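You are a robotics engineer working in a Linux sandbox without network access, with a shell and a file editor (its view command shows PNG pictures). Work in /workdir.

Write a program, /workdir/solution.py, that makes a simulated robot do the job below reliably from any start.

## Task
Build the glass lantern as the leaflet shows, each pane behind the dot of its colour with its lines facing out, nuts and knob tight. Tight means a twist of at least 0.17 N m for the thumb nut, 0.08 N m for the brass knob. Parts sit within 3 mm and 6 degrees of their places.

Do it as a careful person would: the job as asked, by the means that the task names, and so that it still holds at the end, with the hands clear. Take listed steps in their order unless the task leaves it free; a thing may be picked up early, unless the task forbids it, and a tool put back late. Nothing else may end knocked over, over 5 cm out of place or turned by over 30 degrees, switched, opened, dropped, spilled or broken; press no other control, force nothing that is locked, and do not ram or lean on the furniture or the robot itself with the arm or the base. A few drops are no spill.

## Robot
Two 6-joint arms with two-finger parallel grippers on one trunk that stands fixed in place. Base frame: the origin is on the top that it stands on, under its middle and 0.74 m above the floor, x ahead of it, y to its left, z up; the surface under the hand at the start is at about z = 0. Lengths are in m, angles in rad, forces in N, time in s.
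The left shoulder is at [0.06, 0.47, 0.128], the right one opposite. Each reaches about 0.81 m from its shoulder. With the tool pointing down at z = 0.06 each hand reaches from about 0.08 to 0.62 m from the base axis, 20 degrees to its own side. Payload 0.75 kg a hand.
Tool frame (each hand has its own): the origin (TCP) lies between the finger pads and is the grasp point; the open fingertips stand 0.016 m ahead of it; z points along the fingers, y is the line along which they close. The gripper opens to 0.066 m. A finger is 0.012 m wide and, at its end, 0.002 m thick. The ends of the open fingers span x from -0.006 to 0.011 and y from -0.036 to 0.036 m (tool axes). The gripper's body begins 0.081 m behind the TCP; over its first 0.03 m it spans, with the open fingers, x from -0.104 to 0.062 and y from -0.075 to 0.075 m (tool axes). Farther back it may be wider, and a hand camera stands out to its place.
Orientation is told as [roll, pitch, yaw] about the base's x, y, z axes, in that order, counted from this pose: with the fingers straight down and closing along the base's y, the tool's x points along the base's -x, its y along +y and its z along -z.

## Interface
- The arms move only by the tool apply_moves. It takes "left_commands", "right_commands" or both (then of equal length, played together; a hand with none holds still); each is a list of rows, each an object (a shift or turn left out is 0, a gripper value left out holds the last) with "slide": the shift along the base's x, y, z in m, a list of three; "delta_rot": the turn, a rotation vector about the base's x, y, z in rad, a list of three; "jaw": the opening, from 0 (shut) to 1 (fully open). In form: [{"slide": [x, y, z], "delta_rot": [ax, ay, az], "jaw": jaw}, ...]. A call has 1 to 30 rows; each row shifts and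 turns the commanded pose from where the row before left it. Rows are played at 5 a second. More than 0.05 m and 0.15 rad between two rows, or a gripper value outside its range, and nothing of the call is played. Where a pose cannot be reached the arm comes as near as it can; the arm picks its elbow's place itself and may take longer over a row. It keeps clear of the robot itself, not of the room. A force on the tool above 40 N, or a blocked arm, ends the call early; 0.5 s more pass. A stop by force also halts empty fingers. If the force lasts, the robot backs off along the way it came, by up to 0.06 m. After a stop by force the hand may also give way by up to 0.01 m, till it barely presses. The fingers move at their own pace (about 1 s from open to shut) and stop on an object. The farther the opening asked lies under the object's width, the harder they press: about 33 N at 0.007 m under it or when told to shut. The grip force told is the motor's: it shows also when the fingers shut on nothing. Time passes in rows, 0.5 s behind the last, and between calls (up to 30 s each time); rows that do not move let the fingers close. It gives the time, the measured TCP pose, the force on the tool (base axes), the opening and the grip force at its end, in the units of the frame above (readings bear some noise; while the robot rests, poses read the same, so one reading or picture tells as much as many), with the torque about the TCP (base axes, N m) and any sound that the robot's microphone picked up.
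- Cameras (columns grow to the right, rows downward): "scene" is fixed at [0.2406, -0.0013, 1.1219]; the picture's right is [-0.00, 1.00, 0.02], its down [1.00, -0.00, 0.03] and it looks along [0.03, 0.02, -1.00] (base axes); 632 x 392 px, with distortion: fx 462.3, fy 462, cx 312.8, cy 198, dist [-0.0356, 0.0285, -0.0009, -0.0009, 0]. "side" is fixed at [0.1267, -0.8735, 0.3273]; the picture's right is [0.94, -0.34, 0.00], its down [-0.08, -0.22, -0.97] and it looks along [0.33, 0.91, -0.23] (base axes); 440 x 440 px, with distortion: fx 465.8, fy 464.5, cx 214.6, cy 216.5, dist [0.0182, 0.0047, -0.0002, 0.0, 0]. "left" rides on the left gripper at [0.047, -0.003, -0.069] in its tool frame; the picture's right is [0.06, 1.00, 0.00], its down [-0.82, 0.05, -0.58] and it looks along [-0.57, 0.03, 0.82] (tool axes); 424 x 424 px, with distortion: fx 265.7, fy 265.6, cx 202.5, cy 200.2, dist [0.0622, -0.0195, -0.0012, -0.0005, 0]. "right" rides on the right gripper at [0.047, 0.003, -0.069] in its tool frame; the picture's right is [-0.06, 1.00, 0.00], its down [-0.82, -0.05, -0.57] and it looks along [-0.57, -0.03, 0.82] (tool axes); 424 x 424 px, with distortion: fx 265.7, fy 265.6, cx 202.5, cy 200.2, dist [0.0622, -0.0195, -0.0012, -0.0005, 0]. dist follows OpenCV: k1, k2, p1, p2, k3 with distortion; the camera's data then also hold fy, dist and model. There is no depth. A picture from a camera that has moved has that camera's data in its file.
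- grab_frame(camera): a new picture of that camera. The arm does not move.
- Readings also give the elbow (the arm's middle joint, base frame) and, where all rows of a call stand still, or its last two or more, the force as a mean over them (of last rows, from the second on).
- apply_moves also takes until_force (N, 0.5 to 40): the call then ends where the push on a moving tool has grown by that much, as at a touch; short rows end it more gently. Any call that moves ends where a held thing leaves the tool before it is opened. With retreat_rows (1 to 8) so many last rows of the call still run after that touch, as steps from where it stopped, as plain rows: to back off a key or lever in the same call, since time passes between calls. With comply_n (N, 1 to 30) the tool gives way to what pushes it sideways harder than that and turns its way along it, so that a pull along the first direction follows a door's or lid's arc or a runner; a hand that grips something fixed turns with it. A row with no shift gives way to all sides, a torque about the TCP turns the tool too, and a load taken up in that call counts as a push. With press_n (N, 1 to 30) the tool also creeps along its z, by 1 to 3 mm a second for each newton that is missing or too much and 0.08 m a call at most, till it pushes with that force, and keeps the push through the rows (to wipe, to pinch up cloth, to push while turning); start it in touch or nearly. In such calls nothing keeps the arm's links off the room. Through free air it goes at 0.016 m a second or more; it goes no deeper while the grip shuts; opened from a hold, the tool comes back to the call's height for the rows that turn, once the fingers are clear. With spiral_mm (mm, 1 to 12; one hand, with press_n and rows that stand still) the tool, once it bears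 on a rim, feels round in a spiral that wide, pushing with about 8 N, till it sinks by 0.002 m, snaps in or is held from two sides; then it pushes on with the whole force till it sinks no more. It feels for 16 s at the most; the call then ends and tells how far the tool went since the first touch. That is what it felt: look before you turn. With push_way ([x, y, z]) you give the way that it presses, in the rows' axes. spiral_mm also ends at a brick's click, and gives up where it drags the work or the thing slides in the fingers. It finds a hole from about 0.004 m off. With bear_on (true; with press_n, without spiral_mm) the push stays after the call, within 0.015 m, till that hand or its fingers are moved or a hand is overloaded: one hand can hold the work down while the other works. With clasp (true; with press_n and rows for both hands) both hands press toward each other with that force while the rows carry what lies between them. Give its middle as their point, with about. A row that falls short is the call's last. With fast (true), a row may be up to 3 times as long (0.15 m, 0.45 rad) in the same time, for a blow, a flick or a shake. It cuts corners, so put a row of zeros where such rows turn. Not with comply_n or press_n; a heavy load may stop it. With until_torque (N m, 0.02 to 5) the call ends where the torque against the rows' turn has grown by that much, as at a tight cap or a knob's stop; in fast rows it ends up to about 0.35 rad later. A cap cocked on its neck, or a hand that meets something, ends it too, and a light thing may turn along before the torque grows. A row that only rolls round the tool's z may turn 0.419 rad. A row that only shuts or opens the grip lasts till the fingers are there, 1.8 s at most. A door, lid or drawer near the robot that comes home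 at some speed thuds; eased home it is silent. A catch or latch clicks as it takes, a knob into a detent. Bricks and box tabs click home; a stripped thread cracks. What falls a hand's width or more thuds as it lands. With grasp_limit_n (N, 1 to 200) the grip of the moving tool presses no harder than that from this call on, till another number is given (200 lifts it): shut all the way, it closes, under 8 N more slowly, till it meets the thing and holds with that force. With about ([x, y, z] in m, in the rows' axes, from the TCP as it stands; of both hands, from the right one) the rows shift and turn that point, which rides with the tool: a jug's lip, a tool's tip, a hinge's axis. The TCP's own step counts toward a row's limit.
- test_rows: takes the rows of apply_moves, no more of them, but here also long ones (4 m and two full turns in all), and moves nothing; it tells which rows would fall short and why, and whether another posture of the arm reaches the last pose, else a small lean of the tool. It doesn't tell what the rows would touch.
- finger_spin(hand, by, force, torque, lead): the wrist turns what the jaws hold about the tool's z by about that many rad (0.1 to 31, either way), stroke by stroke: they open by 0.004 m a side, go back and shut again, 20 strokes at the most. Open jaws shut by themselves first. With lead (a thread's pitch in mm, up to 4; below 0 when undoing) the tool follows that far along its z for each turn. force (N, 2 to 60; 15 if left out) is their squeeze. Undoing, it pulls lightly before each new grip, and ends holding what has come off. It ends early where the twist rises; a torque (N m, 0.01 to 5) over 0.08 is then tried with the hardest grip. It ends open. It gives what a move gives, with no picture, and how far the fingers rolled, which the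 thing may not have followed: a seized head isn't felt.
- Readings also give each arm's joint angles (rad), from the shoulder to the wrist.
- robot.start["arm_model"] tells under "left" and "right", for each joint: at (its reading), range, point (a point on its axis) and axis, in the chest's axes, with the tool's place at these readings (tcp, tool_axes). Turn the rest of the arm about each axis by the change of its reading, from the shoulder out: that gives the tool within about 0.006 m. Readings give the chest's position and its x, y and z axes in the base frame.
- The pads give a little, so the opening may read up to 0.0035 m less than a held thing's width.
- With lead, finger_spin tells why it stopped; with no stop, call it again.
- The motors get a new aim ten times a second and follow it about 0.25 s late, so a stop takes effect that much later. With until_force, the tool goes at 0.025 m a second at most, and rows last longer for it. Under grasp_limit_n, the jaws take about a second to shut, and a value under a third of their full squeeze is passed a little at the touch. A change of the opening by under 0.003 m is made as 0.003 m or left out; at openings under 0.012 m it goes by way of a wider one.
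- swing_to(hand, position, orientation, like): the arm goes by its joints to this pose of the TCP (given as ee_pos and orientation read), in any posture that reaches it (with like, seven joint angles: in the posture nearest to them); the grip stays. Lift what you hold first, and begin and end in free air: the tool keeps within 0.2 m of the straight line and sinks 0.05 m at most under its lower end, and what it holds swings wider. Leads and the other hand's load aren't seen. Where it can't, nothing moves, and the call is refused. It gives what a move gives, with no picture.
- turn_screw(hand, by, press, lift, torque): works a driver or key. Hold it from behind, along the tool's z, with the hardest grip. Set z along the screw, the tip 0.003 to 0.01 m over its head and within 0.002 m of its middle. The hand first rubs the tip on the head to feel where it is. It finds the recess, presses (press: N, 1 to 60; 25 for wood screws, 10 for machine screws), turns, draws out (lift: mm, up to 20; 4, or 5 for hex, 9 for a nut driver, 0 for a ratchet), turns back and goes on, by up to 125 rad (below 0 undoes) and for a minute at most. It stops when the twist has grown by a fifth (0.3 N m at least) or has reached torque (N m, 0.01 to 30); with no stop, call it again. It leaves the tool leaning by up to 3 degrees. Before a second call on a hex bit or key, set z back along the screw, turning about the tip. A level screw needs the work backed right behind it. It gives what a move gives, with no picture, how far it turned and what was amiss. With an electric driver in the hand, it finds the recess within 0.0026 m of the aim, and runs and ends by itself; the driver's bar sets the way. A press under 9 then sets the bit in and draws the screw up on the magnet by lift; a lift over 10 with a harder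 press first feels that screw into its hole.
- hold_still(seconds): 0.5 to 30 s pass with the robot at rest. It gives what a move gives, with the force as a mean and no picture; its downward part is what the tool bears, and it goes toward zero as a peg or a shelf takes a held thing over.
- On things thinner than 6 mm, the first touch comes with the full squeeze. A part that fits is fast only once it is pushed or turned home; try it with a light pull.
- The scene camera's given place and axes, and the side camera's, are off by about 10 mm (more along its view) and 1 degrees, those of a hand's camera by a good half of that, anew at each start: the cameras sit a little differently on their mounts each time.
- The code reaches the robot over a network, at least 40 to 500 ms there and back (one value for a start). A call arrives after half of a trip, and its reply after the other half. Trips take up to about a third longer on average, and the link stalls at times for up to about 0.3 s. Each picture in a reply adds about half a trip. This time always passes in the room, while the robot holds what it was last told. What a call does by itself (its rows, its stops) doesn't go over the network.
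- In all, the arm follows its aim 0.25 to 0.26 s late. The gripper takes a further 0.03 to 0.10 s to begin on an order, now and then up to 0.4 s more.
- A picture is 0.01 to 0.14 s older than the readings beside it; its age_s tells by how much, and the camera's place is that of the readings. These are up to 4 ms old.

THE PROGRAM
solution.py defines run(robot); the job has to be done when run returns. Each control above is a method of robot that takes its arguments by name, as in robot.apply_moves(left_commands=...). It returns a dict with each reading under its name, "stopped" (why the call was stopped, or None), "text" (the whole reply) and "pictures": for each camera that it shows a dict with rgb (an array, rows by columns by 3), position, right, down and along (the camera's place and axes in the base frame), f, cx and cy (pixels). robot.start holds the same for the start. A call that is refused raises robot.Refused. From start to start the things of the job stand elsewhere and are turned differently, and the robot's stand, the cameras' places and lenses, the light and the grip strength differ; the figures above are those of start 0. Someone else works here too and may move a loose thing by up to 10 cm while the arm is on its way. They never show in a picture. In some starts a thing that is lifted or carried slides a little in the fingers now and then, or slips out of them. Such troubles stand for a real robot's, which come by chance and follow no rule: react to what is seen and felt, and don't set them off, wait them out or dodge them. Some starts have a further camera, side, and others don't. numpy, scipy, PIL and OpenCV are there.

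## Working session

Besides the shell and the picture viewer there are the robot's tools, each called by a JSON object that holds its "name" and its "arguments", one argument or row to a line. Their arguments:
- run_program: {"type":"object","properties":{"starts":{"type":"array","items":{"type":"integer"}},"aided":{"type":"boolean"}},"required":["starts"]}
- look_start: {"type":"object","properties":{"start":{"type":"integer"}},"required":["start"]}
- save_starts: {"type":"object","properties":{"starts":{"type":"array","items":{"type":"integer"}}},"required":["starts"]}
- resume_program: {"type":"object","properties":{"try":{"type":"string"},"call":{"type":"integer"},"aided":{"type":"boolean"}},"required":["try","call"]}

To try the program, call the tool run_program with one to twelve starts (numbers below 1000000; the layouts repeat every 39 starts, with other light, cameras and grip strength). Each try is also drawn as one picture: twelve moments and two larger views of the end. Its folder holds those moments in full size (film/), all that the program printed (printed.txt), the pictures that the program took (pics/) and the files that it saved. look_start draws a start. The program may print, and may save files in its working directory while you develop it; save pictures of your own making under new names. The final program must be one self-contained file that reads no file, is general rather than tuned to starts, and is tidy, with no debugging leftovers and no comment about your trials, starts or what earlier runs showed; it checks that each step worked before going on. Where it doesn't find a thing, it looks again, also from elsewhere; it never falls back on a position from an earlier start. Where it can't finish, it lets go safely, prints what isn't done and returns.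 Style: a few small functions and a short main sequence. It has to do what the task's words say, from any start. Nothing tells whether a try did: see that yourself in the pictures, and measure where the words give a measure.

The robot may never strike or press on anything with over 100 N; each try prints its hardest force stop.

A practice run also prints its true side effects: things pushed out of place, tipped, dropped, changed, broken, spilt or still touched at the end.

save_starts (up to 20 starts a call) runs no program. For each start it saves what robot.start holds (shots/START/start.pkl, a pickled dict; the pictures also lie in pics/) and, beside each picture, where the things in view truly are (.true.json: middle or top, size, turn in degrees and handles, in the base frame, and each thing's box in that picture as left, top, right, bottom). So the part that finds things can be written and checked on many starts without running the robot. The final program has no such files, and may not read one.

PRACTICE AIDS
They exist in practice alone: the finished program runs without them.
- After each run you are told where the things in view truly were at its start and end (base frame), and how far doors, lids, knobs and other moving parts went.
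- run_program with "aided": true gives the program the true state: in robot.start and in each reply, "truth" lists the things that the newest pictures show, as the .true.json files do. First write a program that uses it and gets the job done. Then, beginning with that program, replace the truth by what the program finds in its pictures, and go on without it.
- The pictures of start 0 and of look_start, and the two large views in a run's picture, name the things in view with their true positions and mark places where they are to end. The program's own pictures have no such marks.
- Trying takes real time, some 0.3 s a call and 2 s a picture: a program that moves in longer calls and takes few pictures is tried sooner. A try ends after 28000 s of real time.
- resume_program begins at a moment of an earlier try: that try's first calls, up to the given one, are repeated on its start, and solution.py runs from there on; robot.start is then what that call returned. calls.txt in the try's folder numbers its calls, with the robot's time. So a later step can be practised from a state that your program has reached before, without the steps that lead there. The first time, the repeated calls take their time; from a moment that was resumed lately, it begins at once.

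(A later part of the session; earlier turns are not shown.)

```bash
cd /workdir; cat src/e_calibrate.py src/f_bench.py src/g_find.py
```

```text
# ---------------------------------------------------------------- looking and calibrating

Sighting = collections.namedtuple("Sighting", "view seen weight place")


def hand_view(arm, picture):
    """The view of a hand's camera, at its true pose."""
    view = View(picture)
    view.told, view.reading = view.pose, arm.reading
    arm.q = arm.joints(view.told @ inv(arm.bracket))
    arm.carry_along()
    view.pose = arm.tcp @ arm.mount
    view.blinds = fingers(arm.tcp, arm.opening)
    return view


def snap(arm):
    return hand_view(arm, arm.robot.grab_frame(camera=arm.side)["pictures"][arm.side])


def viewpoint(arm, target, azimuth, lean, distance):
    """A tool pose whose camera has the target in the clear part of its picture."""
    axes = tool_axes(azimuth, lean)
    eye = target - distance * axes @ [-np.sin(0.35), 0, np.cos(0.35)]
    return arm.within_reach(pose(eye - axes @ arm.mount[:3, 3], axes), target)


def match_readings(arm):
    """Finds the camera's bracket and the steady shift between the readings and the places told with pictures."""
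    views = [sighting.view for sighting in arm.sightings]
    terms = np.vstack([np.c_[view.reading[:3, :3], np.eye(3)] for view in views] + [0.1 * np.eye(6)[3:]])
    sums = np.concatenate([(view.told - view.reading)[:3, 3] for view in views] + [np.zeros(3)])
    place, arm.shift = np.linalg.lstsq(terms, sums, rcond=None)[0].reshape(2, 3)
    axes = Rotation.from_matrix([(inv(view.reading) @ view.told)[:3, :3] for view in views]).mean()
    arm.bracket = pose(place, axes.as_matrix())


def calibrate(arms, places):
    """Solves for the joint offsets, the cameras' mounts and the places where the base has stood."""
    starts = [upright(T[:3, 3] * [1, 1, 0], bearing(T[:3, 0])) for T in places]
    spread = np.r_[np.tile([0.03] * 6 + [0.005] * 3 + [0.01] * 3, 2), np.tile([0.05, 0.05, 0.2], len(places))]
    joints = [[arm.joints(sighting.view.told @ inv(arm.bracket)) for sighting in arm.sightings] for arm in arms]

    def unpack(x):
        return x[:24].reshape(2, 2, 6), [T @ upright([a, b, 0], c) for T, (a, b, c) in zip(starts, x[24:].reshape(-1, 3))]

    def misfit(x):
        errors, poses = unpack(x)
        return np.concatenate([x / spread] + [
            weight @ six_of(inv(arm.forward(q + offsets) @ arm.bracket @ motion(shift) @ seen) @ poses[place])
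            for arm, (offsets, shift), angles in zip(arms, errors, joints)
            for q, (_, seen, weight, place) in zip(angles, arm.sightings)])

    errors, places[:] = unpack(least_squares(misfit, 0 * spread, x_scale=spread, loss="soft_l1", f_scale=2).x)
    for arm, (offsets, shift) in zip(arms, errors):
        arm.offsets, arm.mount = offsets, arm.bracket @ motion(shift)


def record_sighting(arm, view, T, information, place):
    floor = np.diag([2e-4] * 3 + [5e-4] * 3) ** 2
    weight = np.linalg.cholesky(inv(inv(information) + floor)).T
    arm.sightings.append(Sighting(view, inv(view.pose) @ T, weight, place))
    match_readings(arm)


# ---------------------------------------------------------------- the bench

CELL = 0.002
CELLS = np.dstack(np.meshgrid(np.arange(-0.03, 0.82, CELL), np.arange(-0.64, 0.64, CELL), [0.0], indexing="ij"))
LOW_THINGS = Solid([(x, y, z) for x in (-0.1, 0.9) for y in (-0.9, 0.9) for z in (0, 0.05)])


class Bench:
    """The arms, and all that is known to stand on the table."""

    def __init__(self, robot):
        self.arms = [Arm(robot, "left"), Arm(robot, "right")]
        self.base = Part("base", pose())
        self.parts, self.places, self.dots = [], [], []
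        self.stands = [lathe([(0.046, 0), (0.046, 0.05)]), lathe([(0.022, 0), (0.022, 0.6)])]
        self.stands += [lathe([(0.1, 0), (0.1, 0.07), (0.08, 0.1)], arm.shoulder * [1, 1, 0]) for arm in self.arms]
        self.walls = []
        self.clutter = np.ones(CELLS.shape[:2])
        self.surveys = 0
        self.builder = None

    @property
    def fixtures(self):
        return self.stands + self.walls

    def obstacles(self, *without):
        return self.fixtures + solids_of(part for part in self.parts if part not in without)

    def nearer_arm(self, T):
        return min(self.arms, key=lambda arm: arm.span(T[:3, 3]))

    def loose(self, kind):
        return [part for part in self.parts if part.kind == kind and not part.seated]

    def seated(self, kind):
        return [part for part in self.parts if part.kind == kind and part.seated]

    def from_clutter(self, points):
        """How far points on the table are from the holders and from things that are no part of the job."""
        cells = np.moveaxis((points - CELLS[0, 0])[..., :2] / CELL, -1, 0)
        return ndimage.map_coordinates(self.clutter, cells, order=1, mode="nearest")

    def room(self, points, *without):
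        """How far points on the table are from anything at all."""
        distances = [solid.distance(points + Z * 0.007) for solid in self.obstacles(*without)]
        return np.min(distances + [self.from_clutter(points)], axis=0)

    def shift_lantern(self, change):
        for part in self.parts:
            if part.seated:
                part.pose = change @ part.pose


def load_of(arm, T, opening):
    """The hand and what it holds, at a pose."""
    held = [solid.at(T @ arm.grip) for solid in arm.held.shape.solids] if arm.held else []
    return hand(T, opening) + held


def park_pose(arm):
    return pose(arm.shoulder * [1, 1.17, 0] + [0.19, 0, 0.28], tool_axes(0.0))


def route(bench, arm, goal):
    """Corners of a way to the goal that rises, crosses over everything and comes down."""
    obstacles, start, ways = bench.obstacles(arm.held) + [LOW_THINGS], arm.tcp, []
    for pull, height in itertools.product((0, 0.25, 0.5), (0.1, 0.15, 0.19, 0.23, 0.27, 0.31)):
        corners = [arm.within_reach(lifted(T, max(0, height - T[2, 3]))) for T in (start, goal)]
        if pull:
            middle = arm.line(*corners)
            middle = middle[len(middle) // 2]
            corners.insert(1, pose(pull * (park_pose(arm) - middle)[:3, 3] * [1, 1, 0]) @ middle)
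        path = [T for pair in zip(corners, corners[1:]) for T in arm.line(*pair)]
        room = 0.03
        for T in path:
            room = gap(load_of(arm, T, OPEN), obstacles, room) if arm.reaches(T) else -1
            if room < 0:
                break
        ways.append((room, corners))
        if room > 0.022:
            break
    room, corners = max(ways, key=lambda way: round(way[0] / 0.003))
    if room < 0:
        raise Trouble("no free way for the %s arm" % arm.side)
    return corners + [goal] * int(corners[-1][2, 3] > goal[2, 3] + 0.001)


def park(bench, arm):
    if apart(arm.tcp, park_pose(arm)) > 0.05:
        arm.go(*route(bench, arm, park_pose(arm)), opening=None if arm.held else OPEN)


def travel(bench, arm, goal, **options):
    for other in bench.arms:
        if other is not arm:
            park(bench, other)
    arm.go(*route(bench, arm, goal), **options)


# ---------------------------------------------------------------- finding things

Look = collections.namedtuple("Look", "count levels top radius tint share")
LOOKS = {
    "base": Look(1, [0], 0.017, BASE_RADIUS, (-0.12, -0.2, -0.8), 0.6),
    "ring": Look(1, [0.016], RING_HEIGHT, RING_RADIUS, (0.15, -0.05, -0.8), 0.4),
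    "post": Look(6, [0.014], POST_HEIGHT, 0.012, (0.19, -0.03, -1.15), 0.62),
    "pane": Look(6, [0.012], PANE_HEIGHT, 0.003, None, 0.47),
    "cap": Look(1, [0], 0.0075, 0.034, (0.55, 0.3, -0.6), 0.55),
    "candle": Look(1, [0], 0.0485, 0.02, (-0.13, -0.19, 0.2), 0.5),
    "cup": Look(1, [0], 0.032, 0.0235, (-0.06, -0.09, -0.14), 0.33),
    "nut": Look(3, [0, 0.014], 0.012, 0.0125, (0.05, 0.4, -0.15), 0.55),
    "knob": Look(1, [0], 0.02, 0.0125, (0.09, 0.45, -0.35), 0.55),
}
HUES = {"red": -0.1, "orange": 0.95, "yellow": 1.55, "green": 2.2, "blue": -2.05, "purple": -1.2}
LEAFLET = (0.19, 0.42, 0.21)


def wood_tint(view):
    """The tint of the table top in a view: that of the brighter half of what it shows at table level."""
    cells = CELLS[20:260:4, 20:-20:4].reshape(-1, 3)
    uv = view.project(cells[view.shows(cells)])
    if len(uv) < 20:
        uv = np.argwhere(view.unhidden[::8, ::8] > 0.9)[:, ::-1] * 8
    tints = tint_of(sample(view.image, uv[None])[0])
    return np.median(tints[tints[:, 2] >= np.median(tints[:, 2])], axis=0)


class Survey:
    """Views from above, laid over each other on level planes: what is at a plane's height comes out sharp."""

    def __init__(self, views):
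        self.views, self.layers = views, {}
        for view in views:
            view.wood = wood_tint(view)

    def from_above(self, height):
        """For each view: its picture on the plane, and how well it sees each cell."""
        cells = cv2.resize(CELLS, None, fx=0.2, fy=0.2, interpolation=cv2.INTER_AREA) + height * Z
        for view in self.views:
            ray = view.pose[:3, 3] - cells
            weight = 0.09 * ray[..., 2] ** 4 / norm(ray, axis=2) ** 6
            maps = cv2.resize(np.dstack([view.project(cells), weight]).astype(np.float32), CELLS.shape[1::-1])
            yield view, sample(view.image, maps), maps[..., 2] * sample(view.unhidden, maps).clip(0, 1)

    def layer(self, height):
        """The mean grain and the mean tint, against the wood's, on a plane."""
        if height not in self.layers:
            total, weights = 0, 0.02
            for view, image, weight in self.from_above(height):
                total = total + np.dstack([grain_of(image, 0.3), tint_of(image) - view.wood]) * weight[..., None]
                weights = weights + weight
            self.layers[height] = np.split(total / weights[..., None], [2], axis=2)
        return self.layers[height]

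    def covered(self):
        """The cells where the views agree that something other than the bare table is seen."""
        odd, weights = 0, 0.002
        for view, image, weight in self.from_above(0.004):
            red, green, bright = np.moveaxis(cv2.GaussianBlur(tint_of(image) - view.wood, (0, 0), 1), -1, 0)
            odd = odd + weight * ((abs(red - 0.25 * green) > 0.06) | (abs(green - 0.1) > 0.27) | (bright < -0.8))
            weights = weights + weight
        return odd > 0.6 * weights

    def nearest(self, point, count):
        """The views that show a point best."""
        views = [view for view in self.views if view.shows(point[None])[0] and norm(view.pose[:3, 3] - point) < 0.65]
        return sorted(views, key=lambda view: norm((view.pose[:3, 3] - point) * [1.5, 1.5, 1]))[:count]

    def tints(self, points):
        """The tints of some neighbouring points in each of the nearest views."""
        views = [view for view in self.nearest(points.mean(0), 9) if view.shows(points).all()][:5]
        return np.array([tint_of(sample(view.image, view.project(points)[None])[0]) - view.wood for view in views]
                        or [0 * points])


def votes(grain, outline, yaws=(0,)):
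    """For each cell, how much of a level outline lies on edges when its origin is there, and at which yaw."""
    size, maps = int(norm(outline[:, :2], axis=1).max() / CELL) + 2, []
    for yaw in yaws:
        kernels = np.zeros((2, 2 * size + 1, 2 * size + 1), np.float32)
        points, normals = (outline[:, i:i + 3] @ rot(Z * yaw).T for i in (0, 6))
        for (x, y, _), (nx, ny, _) in zip((points / CELL).round().astype(int) + size, normals):
            kernels[:, x, y] += np.array([ny * ny - nx * nx, 2 * nx * ny]) / len(outline)
        maps.append(sum(cv2.filter2D(grain[..., i].copy(), -1, kernels[i], borderType=cv2.BORDER_CONSTANT) for i in (0, 1)))
    return np.max(maps, axis=0), np.array(yaws)[np.argmax(maps, axis=0)]


def disc_mean(image, radius):
    disc = cv2.getStructuringElement(cv2.MORPH_ELLIPSE, (2 * int(radius / CELL) + 1,) * 2).astype(np.float32)
    return cv2.filter2D(image, -1, disc / disc.sum())


def peaks(score, count):
    spots = np.argwhere(score == ndimage.maximum_filter(score, 17))
    return [tuple(spot) for spot in spots[np.argsort(-score[tuple(spots.T)])[:count]]]


def proposals(survey, kind, count):
    """Likely poses of a kind of part, the likeliest first, each with its score."""
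    look, found = LOOKS[kind], []
    for level in look.levels:
        grain, tint = survey.layer(level + look.top)
        if kind == "pane":
            top = np.vstack([segment(side * Y - 0.028 * X, side * Y + 0.028 * X, Y, 28) for side in (0.003, -0.003)])
            score, yaw = votes(grain, top, np.arange(0, np.pi, np.pi / 30))
            score += 0.4 * norm(disc_mean(tint, 0.002)[..., :2], axis=2).clip(0, 0.7)
        else:
            score, yaw = votes(grain, circle(look.radius, 0, 120))
            score -= norm((disc_mean(tint, 0.8 * look.radius) - look.tint) * [1, 0.7, 0.4], axis=2)
        found += [(score[spot], upright(CELLS[spot] + level * Z, yaw[spot])) for spot in peaks(score, count)]
    return sorted(found, key=lambda pair: -pair[0])[:count]


def has_hole(survey, T, top):
    """Whether the middle of a brass part's top is much darker than the rest of it."""
    spots = np.vstack([circle(r, top, 8)[:, :3] for r in (0.0007, 0.002, 0.0035, 0.007)])
    brightness = survey.tints(carry(T, spots))[..., 2]
    return np.median(np.median(brightness[:, 24:], axis=1) - brightness[:, :24].min(1)) > 0.55


def is_clear(survey, T, top):
    """Whether the wood's own colour shows through a part."""
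    red, _, bright = np.median(survey.tints(carry(T, circle(0.014, top, 12)[:, :3])), axis=(0, 1))
    return -0.2 < red < 0.06 and bright > -0.6


def examine(survey, kind, T):
    """Fits a part to the nearest views; gives its pose and the share of its outline that they show."""
    look, shape, turns = LOOKS[kind], SHAPES[kind], HANDLING[kind].turns
    views = survey.nearest(carry(T, look.top * Z), 4)
    if not views:
        return T, 0
    yaws = {"post": np.arange(12) * np.pi / 6, "ring": np.arange(20) * SIXTH / 20}.get(kind, [0])
    freedom = [0.003, 0.003, 0.002, FIXED, FIXED, 0.2 if turns else FIXED]
    T = max((fit(views, shape, T @ upright(0 * Z, yaw), freedom, spans=(4, 3, 2)) for yaw in yaws), key=lambda x: x[1])[0]
    if kind in ("nut", "knob") and has_hole(survey, T, look.top) != (kind == "nut"):
        return T, 0
    if kind == "cup" and not is_clear(survey, T, look.top):
        return T, 0
    return T, np.mean([fit([view], shape, T, [0.0015] * 3 + [FIXED] * 3, spans=(3, 2, 2))[1] for view in views])


def find_parts(bench, survey, kind, count):
    """Up to so many parts of a kind that stand where nothing else is known to be."""
    look, found = LOOKS[kind], []
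    for score, T in proposals(survey, kind, 3 * look.count + 6):
        top = carry(T, look.top * Z)
        if score > -0.05 and all(solid.distance(top) > 0.004 for solid in bench.obstacles()):
            if apart(T, bench.base.pose) > BASE_RADIUS:
                T, share = examine(survey, kind, T)
                found += [(share + score / 2, T)] if share > look.share else []
    parts = []
    for _, T in sorted(found, key=lambda pair: -pair[0]):
        if all(apart(T, part.pose) > 0.02 for part in parts):
            parts.append(Part(kind, T))
    return parts[:count]


def name_colours(tints, names):
    """Gives each of the tints another of the names, by its hue."""
    misfit = [[abs(wrap(bearing(tint) - HUES[name])) ** 2 for name in names] for tint in tints]
    return [names[index] for index in linear_sum_assignment(misfit)[1]]


def lines_on(survey, T, others):
    """How clearly thin upright lines show near the top of the face that looks along a pane's y axis."""
    points = carry(T, np.dstack(np.meshgrid(np.arange(-0.023, 0.0231, 0.001), [0.003], np.arange(0.08, 0.094, 0.002), indexing="ij")).reshape(47, 3, -1).transpose(0, 2, 1))
    seen = []
    for view in survey.views:
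        eye = carry(inv(T), view.pose[:3, 3]) - 0.087 * Z
        if eye[1] > 0.25 * norm(eye) and view.shows(points[::4].reshape(-1, 3), others).all():
            profile = np.log(sample(view.image, view.project(points)).clip(0) + 20).mean((1, 2))
            ridges = np.abs(profile - ndimage.median_filter(profile, 11, mode="nearest"))
            seen.append((eye[1] ** 0.5 / norm(eye) ** 1.5, np.sort(ridges)[-5:].mean()))
    return np.mean([ridge for _, ridge in sorted(seen)[-3:]]) if seen else np.nan


def read_panes(survey, panes, names):
    """Names the panes' colours, and turns each pose so that its y axis leaves the lined face."""
    tops = segment([-0.02, 0, PANE_HEIGHT], [0.02, 0, PANE_HEIGHT], Y, 9)[:, :3]
    tints = [np.median(survey.tints(carry(pane.pose, tops)), axis=(0, 1)) for pane in panes]
    half_turn, leads = upright(0 * Z, np.pi), []
    for pane, colour in zip(panes, name_colours(tints, names)):
        others = solids_of(other for other in panes if other is not pane)
        front, back = (lines_on(survey, T, others) + 0.01 for T in (pane.pose, pane.pose @ half_turn))
        pane.colour = colour
        leads.append(np.nan_to_num(np.log(front / back)).clip(-1, 1) * pane.pose[:3, 1])
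    for pane, lead in zip(panes, leads):
        if (lead + 0.7 * np.mean(leads, axis=0)) @ pane.pose[:3, 1] < 0:
            pane.pose = pane.pose @ half_turn


def read_dots(survey, base):
    spot = circle(0.003, BASE_TOP, 6)[:, :3]
    tints = [np.median(survey.tints(carry(base.pose, spot + 0.08 * heading(k * SIXTH))), axis=(0, 1)) for k in range(6)]
    return name_colours(tints, COLOURS)


def rod_lengths(survey, base):
    """For each rod, how clearly it goes on above the height of the short ones."""
    scores = np.zeros(6)
    for view, k in itertools.product(survey.views, range(6)):
        stretch = Shape(lambda eye: flanks([(0.003, 0.134), (0.003, 0.141)], eye, 4, at=RODS[k]))
        _, uv, normal, _ = outline_in(view, stretch, base.pose)
        for (u, v), (nx, ny) in zip(uv.round().astype(int), normal):
            scores[k] += view.grain[v, u] @ [nx * nx - ny * ny, 2 * nx * ny]
    return scores


def find_wall(survey):
    """The wall behind the table: the last long straight edge across it."""
    edge = np.vstack([segment(0.25 * side * Y, 0.52 * side * Y, X, 100) for side in (1, -1)])
    score, yaw = (values[:, len(CELLS[0]) // 2] for values in votes(survey.layer(0)[0], edge, np.arange(-4, 5) * 0.007))
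    row = np.argmax(score * (CELLS[:, 0, 0] > 0.62))
    return box((0, 0.1), (-1, 1), (0, 0.7)).at(upright(CELLS[row, 0, 0] * X, yaw[row]))


def find_leaflet(survey):
    """The leaflet's stand, a tent whose foot is a rectangle of white card."""
    depth, width, height = LEAFLET
    grain, tint = survey.layer(0)
    foot = np.vstack([segment(-width / 2 * Y, width / 2 * Y, X, 200)] + [
        segment(side * Y, side * Y + depth * X, Y, 80) for side in (width / 2, -width / 2)])
    score, yaw = votes(grain, foot, np.arange(-0.3, 0.301, 0.015))
    card = cv2.boxFilter((tint[..., 1] < -0.15) * (tint[..., 2] > -0.6) * 1.0, -1, (int(width / CELL), 40), anchor=(-1, 0))
    spot = peaks(score + 0.5 * card, 1)[0]
    tent = Solid([(x, y, z) for x, z in ((0, 0), (depth, 0), (0.65 * depth, height)) for y in (-width / 2, width / 2)])
    return tent.at(upright(CELLS[spot], yaw[spot]))


def find_clutter(bench, survey):
    """For each cell, the distance to whatever else covers the table: holders, and things that are no part of the job."""
    mask = survey.covered()
    for solid in bench.fixtures + solids_of(part for part in bench.parts if part.pose[2, 3] < 0.006):
        mask[mask] = solid.distance(CELLS[mask] + solid.points[:, 2].min() * Z + 0.001 * Z) > 0.01
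    return CELL * ndimage.distance_transform_edt(~ndimage.binary_opening(mask, np.ones((7, 7))))


def survey_poses(arm, round_):
    """Where a hand goes to look over its half of the table; each round looks from somewhat other places."""
    inward = -np.sign(arm.shoulder[1])
    fan = np.array([76, 50, 24, -2]) - 9 * (round_ % 2)
    stations = [(0.42, 0.29, 0, a) for a in fan] + [(0.2, 0.29, 0, a) for a in fan[::-1]] + [(0.47, 0.29, 2.5, a) for a in fan]
    stations += [(0.23, 0.22, 2.7, a) for a in fan[::-1]]
    swing = -0.35 * (round_ % 3)
    return [arm.within_reach(pose(arm.shoulder * [1, 1, 0] + radius * heading(inward * np.radians(angle)) + height * Z,
                                  tool_axes(inward * (np.radians(angle) + turn + swing))))
            for radius, height, turn, angle in stations]


def take_stock(bench):
    """Looks over the whole table, and finds anew every part that is not yet in its place."""
    views = []
    for arm in bench.arms:
        for T in survey_poses(arm, bench.surveys):
            if arm.reaches(T) and gap(hand(T, OPEN), bench.fixtures) > 0.02:
                travel(bench, arm, T, opening=OPEN)
                views.append(snap(arm))
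    bench.surveys += 1
    read_table(bench, Survey(views))


def read_table(bench, survey):
    bench.walls = [find_wall(survey), find_leaflet(survey)]
    bench.parts = [part for part in bench.parts if part.seated]
    for kind, look in LOOKS.items():
        if len(bench.seated(kind)) < look.count:
            bench.parts += find_parts(bench, survey, kind, look.count - len(bench.seated(kind)))
    if bench.loose("pane"):
        taken = [pane.colour for pane in bench.seated("pane")]
        read_panes(survey, bench.loose("pane"), [colour for colour in COLOURS if colour not in taken])
    bench.clutter = find_clutter(bench, survey)
```

```bash
cd /workdir; cat src/h_handle.py src/i_base.py
```

```text
# ---------------------------------------------------------------- taking and setting down

Handling = collections.namedtuple("Handling", "width spare height depth force turns play")
HANDLING = {
    "cup": Handling(0.05, 0.006, 0.028, 0.013, 20, 0, 0.001),
    "candle": Handling(0.04, 0.012, 0.044, 0.01, 20, 0, 0.001),
    "post": Handling(0.024, 0.014, 0.1, 0, 26, 1, 0.0008),
    "pane": Handling(0.006, 0.012, 0.091, 0, 26, 1, 0.0005),
    "ring": Handling(0.058, 0.008, 0.014, 0, 33, 6, 0.0008),
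    "nut": Handling(0.025, 0.014, 0.008, 0.011, 20, 0, 0.0008),
    "cap": Handling(0.052, 0.014, 0.027, 0.005, 26, 0, 0.0008),
    "knob": Handling(0.025, 0.014, 0.017, 0.007, 20, 0, 0.0008),
}
Plan = collections.namedtuple("Plan", "cost arm part hold seat")
FIXED = 1e-5


def hold_of(kind, azimuth, lean=0.0):
    """The tool's pose in the frame of a part that it grips across the middle."""
    handling = HANDLING[kind]
    return pose(handling.height * Z, tool_axes(azimuth, tipping(azimuth, lean))) @ pose(-handling.depth * Z)


def holds(kind, straight):
    """The holds by which a part can be taken, each with how awkward it is."""
    if kind == "ring":
        middle = (RING_RADIUS + RING_BORE) / 2
        return [(0, pose(middle * heading(k * SIXTH)) @ hold_of(kind, k * SIXTH + side * np.pi / 2))
                for k in range(6) for side in (1, -1)]
    azimuths, drops = ((0, np.pi), (0, 0.006, 0.012)) if kind == "pane" else (np.arange(24) * np.pi / 12, (0,))
    leans, dread = (0,) if straight else np.arange(-4, 5) * 0.12, 1 if HANDLING[kind].turns else 2
    return [(dread * abs(lean) + 2 * max(0, lean - 0.24), lifted(hold_of(kind, azimuth, lean), -drop))
            for azimuth, lean, drop in itertools.product(azimuths, leans, drops)]


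def strain(arm, T, rise, slack=0.02):
    """How hard it is for an arm to bring its tool down to a pose from above, where it may fall short by the slack."""
    top = lifted(T, rise)
    excess = norm(arm.wrist(top)) - WRIST_REACH
    if excess > slack or not arm.reaches(T) or not arm.reaches(arm.within_reach(top)):
        return np.inf
    twist = np.abs(arm.readings_for(T)[[3, 5]])
    return 20 * max(0, excess + 0.012) + 0.02 * twist.sum() + 2 * max(0, twist[1] - 2.6)


def crowding(bench, part, T, opening):
    """How near the hand comes to other things at a pose."""
    room = gap(hand(T, opening), bench.obstacles(part), 0.015)
    tips = carry(T, np.outer([1, -1], (opening / 2 + 0.003) * Y) + 0.016 * Z)
    on_table = tips[0, 2] < 0.012
    return np.inf if room < 0.001 else 40 * (0.015 - room + on_table * max(0, 0.015 - bench.from_clutter(tips).min()))


def remembered(function):
    """Keeps the results of a function of an arm and a pose."""
    known = {}

    def wrapper(arm, T):
        key = arm, (T.round(4) + 0.0).tobytes()
        return known[key] if key in known else known.setdefault(key, function(arm, T))
    return wrapper


def plan(bench, part, seat, rise, straight=False):
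    """The easiest way for one arm to take a part and to set it on a seat, in any of its equal turns."""
    handling, options, best = HANDLING[part.kind], [], Plan(np.inf, *[None] * 4)
    turns = handling.turns or 24
    seats = [seat @ upright(0 * Z, k * 2 * np.pi / turns) for k in range(turns)]
    strain_there = remembered(lambda arm, T: strain(arm, T, rise, 0.002 if straight else 0.03))
    crowding_here = remembered(lambda _, T: crowding(bench, part, T, min(OPEN, handling.width + 0.022)))
    crowding_there = remembered(lambda _, T: crowding(bench, part, T, handling.width + handling.spare))
    for arm, (awkward, hold) in itertools.product(bench.arms, holds(part.kind, straight)):
        cost = awkward + strain(arm, part.pose @ hold, 0.03)
        if cost < np.inf:
            options += [Plan(cost + strain_there(arm, seat @ hold), arm, part, hold, seat) for seat in seats]
    for way in sorted(options, key=lambda option: option.cost):
        if way.cost >= best.cost:
            break
        cost = way.cost + crowding_here(None, part.pose @ way.hold) + crowding_there(None, way.seat @ way.hold)
        if cost < best.cost:
            best = way._replace(cost=cost)
    return best


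def refit(bench, view, part, freedom, frame=None, reach=(0, 0, 0), starts=()):
    """The pose that fits the view best, of those near the part's own and within reach of the starts."""
    others = solids_of(other for other in bench.parts if other is not part)
    best = fit([view], part.shape, part.pose, freedom, frame, (5, 3, 2, 2), others)[:2]
    if best[1] < 0.85:
        for T in [T for start in starts for T in scan([view], part.shape, start, reach, others, 3)]:
            T, share, _ = fit([view], part.shape, T, freedom, frame, (5, 3, 2, 2), others)
            if share > best[1] + 0.08:
                best = T, share - 0.04
    return best


def see_standing(bench, view, part, reach=0.004):
    """Corrects the pose of a part that stands upright; gives the share of its outline that was found."""
    freedom = [0.003] * 3 + [FIXED, FIXED, 0.1 if HANDLING[part.kind].turns else FIXED]
    upward = min(reach, 0.006 + np.ptp(LOOKS[part.kind].levels))
    part.pose, share = refit(bench, view, part, freedom, None, [reach, reach, upward], [part.pose])
    return share


def see_held(bench, view, arm, error=0.001):
    """Corrects the pose of the part in the fingers; gives the share of its outline that was found."""
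    part, tcp = arm.held, arm.tcp
    turn = 25 * error if part.kind in ("post", "ring") else 3 * error if part.kind == "pane" else FIXED
    frame = pose(tcp[:3, 3], part.pose[:3, :3] @ rot(Z * bearing(arm.grip[1, :3])))
    starts = [turned_about(part.pose, tcp[:3, 3], angle * tcp[:3, 1]) for angle in (0, -0.06, 0.06)]
    freedom = [error / 2, error, error, 15 * error, 6 * error, turn]
    part.pose, share = refit(bench, view, part, freedom, frame, [0.003, 0.003, 0.008], starts)
    arm.grip = inv(tcp) @ part.pose
    return share


def see_lantern(bench, view, reach=0.0):
    """Corrects the pose of all that is built, by the top ring if that is on and else by the base."""
    part = (bench.seated("ring") or [bench.base])[0]
    T, share = refit(bench, view, part, [0.002, 0.002, 0.001, FIXED, FIXED, 0.01], None, [reach] * 3, [part.pose] * (reach > 0))
    bench.shift_lantern(T @ inv(part.pose))
    return share


def is_holding(arm, kind):
    return abs(arm.opening - HANDLING[kind].width + 0.0015) < 0.0035


def close_in(bench, arm, part, hold, heights, see, force):
    """Brings the open fingers round a part, seeing it anew at each of the heights, and shuts them."""
    for height in heights:
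        arm.go(arm.within_reach(lifted(part.pose @ hold, height)), stride=0.01)
        see(bench, snap(arm), part)
        if norm((part.pose @ hold - arm.tcp)[:3, 3]) < 0.002:
            break
    arm.jaws(0, force)
    if not is_holding(arm, part.kind):
        raise Trouble("the fingers missed the " + part.kind)
    arm.held, arm.grip = part, inv(arm.tcp) @ part.pose
    arm.grip[1, 3] = inv(hold)[1, 3]


def rise(arm, height):
    start = arm.tcp
    arm.go(*[arm.within_reach(lifted(start, share * height)) for share in (0.5, 1)], stride=0.012)


def take(bench, way):
    """Grips a part, lifts it clear and measures how it sits in the fingers."""
    arm, part = way.arm, way.part
    opening = min(OPEN, HANDLING[part.kind].width + 0.022)
    travel(bench, arm, arm.within_reach(lifted(part.pose @ way.hold, 0.05)), opening=opening)
    if see_standing(bench, snap(arm), part, 0.015) < LOOKS[part.kind].share:
        raise Trouble("the %s is no longer where it was seen" % part.kind)
    close_in(bench, arm, part, way.hold, (0.022, 0, 0, 0), see_standing, HANDLING[part.kind].force)
    rise(arm, 0.06)
    see_held(bench, snap(arm), arm, 0.002)


def carrying(arm, seat, height, entry):
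    """The tool pose that has the held part over its seat, tipped about the mouth of its guide if out of reach."""
    return arm.within_reach(lifted(seat, height) @ inv(arm.grip), carry(seat, entry * Z))


def offset_of(part, seat):
    """Where a part's origin is in the frame of its seat, and how far it is turned."""
    local = inv(seat) @ part.pose
    turns = HANDLING[part.kind].turns
    return local[:3, 3], wrap(bearing(local[:3, 0]), 2 * np.pi / turns) if turns else 0.0


def sink(arm, depth, stride=0.002):
    """Lowers the tool from where it is, with no sideways correction."""
    start = arm.tcp
    steps = np.linspace(0, depth, 2 + int(abs(depth) / stride))[1:]
    arm.follow([lifted(start, -step) for step in steps], learn=0)


def let_go(arm):
    handling = HANDLING[arm.held.kind]
    arm.held = None
    arm.jaws(handling.width + handling.spare)


def set_down(bench, arm, seat):
    """Stands the held part on the table."""
    part = arm.held
    travel(bench, arm, carrying(arm, seat, 0.05, 0))
    see_held(bench, snap(arm), arm)
    arm.go(carrying(arm, seat, 0.008, 0), stride=0.01)
    sink(arm, offset_of(part, seat)[0][2] + 0.006)
    let_go(arm)
    rise(arm, 0.045)
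    part.pose = upright(part.pose[:3, 3], bearing(part.pose[:3, 0]))
    if see_standing(bench, snap(arm), part) < LOOKS[part.kind].share:
        raise Trouble("the %s did not stay where it was set down" % part.kind)


def free_spots(bench, part, cost_of):
    """Places on the table with room for a part, the best first."""
    spots = CELLS[70:320:8, 90:-90:8].reshape(-1, 3)
    room = bench.room(spots, part) - part.radius
    headroom = np.min([solid.distance(spots + 0.11 * Z) for solid in bench.obstacles(part)], axis=0)
    cost = cost_of(spots) + 10 * (0.05 - room).clip(0) + 3 * (0.12 - headroom).clip(0) + 0.3 * norm(spots - part.pose[:3, 3], axis=1)
    return [pose(spots[index]) for index in np.argsort(cost) if room[index] > 0.015]


def put_away(bench, arm):
    """Stands the held part on the nearest free place."""
    for spot in free_spots(bench, arm.held, lambda spots: 0):
        spot = spot @ upright(0 * Z, bearing(arm.held.pose[:3, 0]))
        if strain(arm, spot @ inv(arm.grip), 0.05) < np.inf:
            return set_down(bench, arm, spot)
    raise Trouble("there is no place to put the %s down" % arm.held.kind)


def shift_part(bench, part, cost_of, suits=lambda spot: True):
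    """Moves a part to a free place on the table."""
    for spot in free_spots(bench, part, cost_of)[:40:2]:
        way = plan(bench, part, spot, 0.03)
        if way.arm and suits(spot):
            take(bench, way)
            return set_down(bench, way.arm, way.seat)
    raise Trouble("there is no place to move the %s to" % part.kind)


# ---------------------------------------------------------------- the base: finding it, and bringing it within reach

STUDIES = [(0, 0, 0.3, 0.3), (0, 0, 0.6, 0.36), (1.4, 0, 0.3, 0.28), (-1.4, 0, 0.3, 0.28), (0, 0, 0, 0.25),
           (2.6, 0, 0.6, 0.28), (0.7, 1.2, 0.45, 0.27), (-0.7, -1.2, 0.45, 0.27)]
BASE_REACH = {"left": 0.535, "right": 0.465}
PULL_HEIGHT = 0.068


def spot_base(view, guess):
    """The base's pose as one view tells it, the share of its outline that was found and the information matrix."""
    freedom = [0.02] * 3 + [0.1] * 3
    best = fit([view], SHAPES["base"], guess, freedom)
    if best[1] < 0.85:
        for (_, T), turn in itertools.product(proposals(Survey([view]), "base", 3), np.arange(-3, 3) * SIXTH / 6):
            start = upright(T[:3, 3], bearing(guess[:3, 0]) + turn)
            best = max(best, fit([view], SHAPES["base"], start, freedom, spans=(14, 8, 5, 3, 2, 2)), key=lambda x: x[1])
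    T, share, information = best
    return T, share * (len(outline_in(view, SHAPES["base"], T)[0]) > 110), information


def study_pose(arm, base, azimuth, towards, lean, distance):
    target = carry(base.pose, BASE_TOP * Z)
    radial = arm.radial(target)
    T = viewpoint(arm, target, radial + azimuth, tipping(radial + towards, lean), distance)
    return arm.within_reach(lifted(T, max(0, 0.175 - T[2, 3])))


def find_base(bench):
    """Looks for the base from one place after another."""
    for arm in bench.arms:
        stations = [study_pose(arm, bench.base, *STUDIES[0])] * (bench.base in bench.parts)
        for T in stations + [survey_poses(arm, bench.surveys)[index] for index in (0, 7, 1, 8, 9, 6, 2)]:
            travel(bench, arm, T, opening=OPEN)
            T, share, _ = spot_base(snap(arm), bench.base.pose)
            if share > LOOKS["base"].share:
                bench.parts += [bench.base] * (bench.base not in bench.parts)
                return bench.shift_lantern(upright(T[:3, 3] * [1, 1, 0], bearing(T[:3, 0])) @ inv(bench.base.pose))
    raise Trouble("the base is nowhere to be seen")


def study_base(bench):
    """Calibrates both arms on the base, and reads which rods are long and which dot is where."""
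    base, views = bench.base, []
    bench.places.append(base.pose)
    for arm, study in itertools.product(bench.arms, STUDIES):
        T = study_pose(arm, base, *study)
        if arm.reaches(T) and gap(hand(T, OPEN), bench.fixtures) > 0.015:
            travel(bench, arm, T, opening=OPEN)
            view = snap(arm)
            T, share, information = spot_base(view, base.pose)
            if share > LOOKS["base"].share:
                if apart(T, base.pose) > (0.025 if len(arm.sightings) > 2 else 0.07):
                    raise Trouble("the base has moved")
                record_sighting(arm, view, T, information, len(bench.places) - 1)
                calibrate(bench.arms, bench.places)
                base.pose = bench.places[-1]
                views.append((arm, view))
    if min(sum(owner is arm for owner, _ in views) for arm in bench.arms) < 4:
        raise Trouble("the base was not seen well enough")
    for arm, view in views:
        view.pose = arm.forward(arm.joints(view.told @ inv(arm.bracket)) + arm.offsets) @ arm.mount
        view.blinds = fingers(view.pose @ inv(arm.mount), OPEN)
    survey = Survey([view for _, view in views])
    if rod_lengths(survey, base) @ np.sign(np.array(ROD_TOPS) - np.mean(ROD_TOPS)) < 0:
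        base.pose = base.pose @ upright(0 * Z, SIXTH)
    bench.dots = read_dots(survey, base)


def overreach(bench, spots):
    """How much farther from the shoulders the base would stand at these spots than is good for building on it."""
    return sum((arm.span(spots) - BASE_REACH[arm.side]).clip(0) for arm in bench.arms)


def lane_for(bench):
    """Points along the best way for the base, to a place where both arms reach all over it."""
    start = bench.base.pose[:3, 3] * [1, 1, 0]
    movable = [part for part in bench.parts if part.pose[2, 3] < 0.006]
    ends = CELLS[95:155:2, 285:335].reshape(-1, 1, 1, 3)
    share = np.linspace(0, 1, 21)[:, None]
    bends = np.linspace(-0.04, 0.04, 5)[:, None, None] * Y * np.minimum(1, norm(ends - start, axis=-1, keepdims=True) / 0.15)
    lanes = start + share * (ends - start) + bends * np.sin(np.pi * share)
    room = bench.room(lanes, *movable) - BASE_RADIUS
    squeeze = 0.3 * (0.015 - room).clip(0) + 3 * (0.004 - room).clip(0)
    pole = (0.18 - norm(ends[:, 0], axis=-1)).clip(0)
    cost = (overreach(bench, ends[:, 0]) + (squeeze - squeeze[..., :1]).max(-1) + pole
            + 0.05 * norm(np.diff(lanes, axis=2), axis=-1).sum(-1))
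    return lanes[np.unravel_index(np.argmin(cost), cost.shape)]


def clear_lane(bench, lane):
    """Moves the loose parts that stand in the base's way aside."""
    def from_lane(spots):
        return norm(spots[..., None, :2] - lane[:, :2], axis=-1).min(-1) - BASE_RADIUS

    for part in bench.parts:
        near = from_lane(part.pose[:3, 3])
        behind = near > apart(part.pose, bench.base.pose) - BASE_RADIUS - 0.002
        if not part.seated and part.pose[2, 3] < 0.006 and near < part.radius + 0.02 and not behind:
            owner = bench.nearer_arm(part.pose)
            shift_part(bench, part, lambda spots: 20 * (part.radius + 0.06 - from_lane(spots)).clip(0)
                       + 5 * (owner.span(spots) - 0.53).clip(0))


def pull_base(bench, shift):
    """Slides the base over the table by the rod that leads the way, gripped low so that nothing tips."""
    base, options = bench.base, []
    for arm, rod, side, skew in itertools.product(bench.arms, RODS, (1, -1), (0, -0.25, 0.25)):
        astray = abs(wrap(bearing(base.pose[:3, :3] @ rod) - bearing(shift)))
        T = pose(carry(base.pose, rod + PULL_HEIGHT * Z), tool_axes(bearing(shift) + side * np.pi / 2 + skew))
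        if astray < SIXTH:
            cost = sum(strain(arm, G, 0.1) for G in (T, pose(shift) @ T)) + crowding(bench, base, pose(shift) @ T, 0.026)
            options.append((cost + 2 * astray + abs(skew) + crowding(bench, None, T, 0.026), arm, inv(base.pose) @ T))
    cost, arm, hold = min(options, key=lambda option: option[0])
    if cost == np.inf:
        raise Trouble("no hand can get at the base's rods")
    travel(bench, arm, arm.within_reach(lifted(base.pose @ hold, 0.11), carry(base.pose @ hold, 0.075 * -Z)), opening=0.026)
    for height in (0.075, 0.035, 0):
        if see_lantern(bench, snap(arm), 0.008) < 0.5:
            raise Trouble("the base is no longer where it was seen")
        arm.go(arm.within_reach(lifted(base.pose @ hold, height)), stride=0.012)
    arm.jaws(0, 33)
    start, lag = arm.tcp, np.zeros(3)
    for share in (0.4, 1):
        arm.go(pose(share * shift + lag) @ start, stride=0.008, learn=0)
        lag = 0.8 * (share * shift + (start - arm.tcp)[:3, 3]) * [1, 1, 0]
    arm.relax()
    bench.shift_lantern(pose((arm.tcp - start)[:3, 3] * [1, 1, 0]))
    arm.jaws(0.03)
    rise(arm, 0.11)


def place_base(bench):
    """Step one: the base stands where both arms reach it, and both are calibrated on it there."""
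    find_base(bench)
    study_base(bench)
    take_stock(bench)
    for pulls in range(7):
        lane = lane_for(bench)
        if norm(lane[-1] - lane[0]) < 0.012 or overreach(bench, lane[0]) < overreach(bench, lane[-1]) + 0.005:
            break
        clear_lane(bench, lane)
        ahead = lane[norm(lane - lane[0], axis=1) < 0.08][-1]
        pull_base(bench, ahead - lane[0])
        find_base(bench)
    if pulls:
        study_base(bench)
        take_stock(bench)
```

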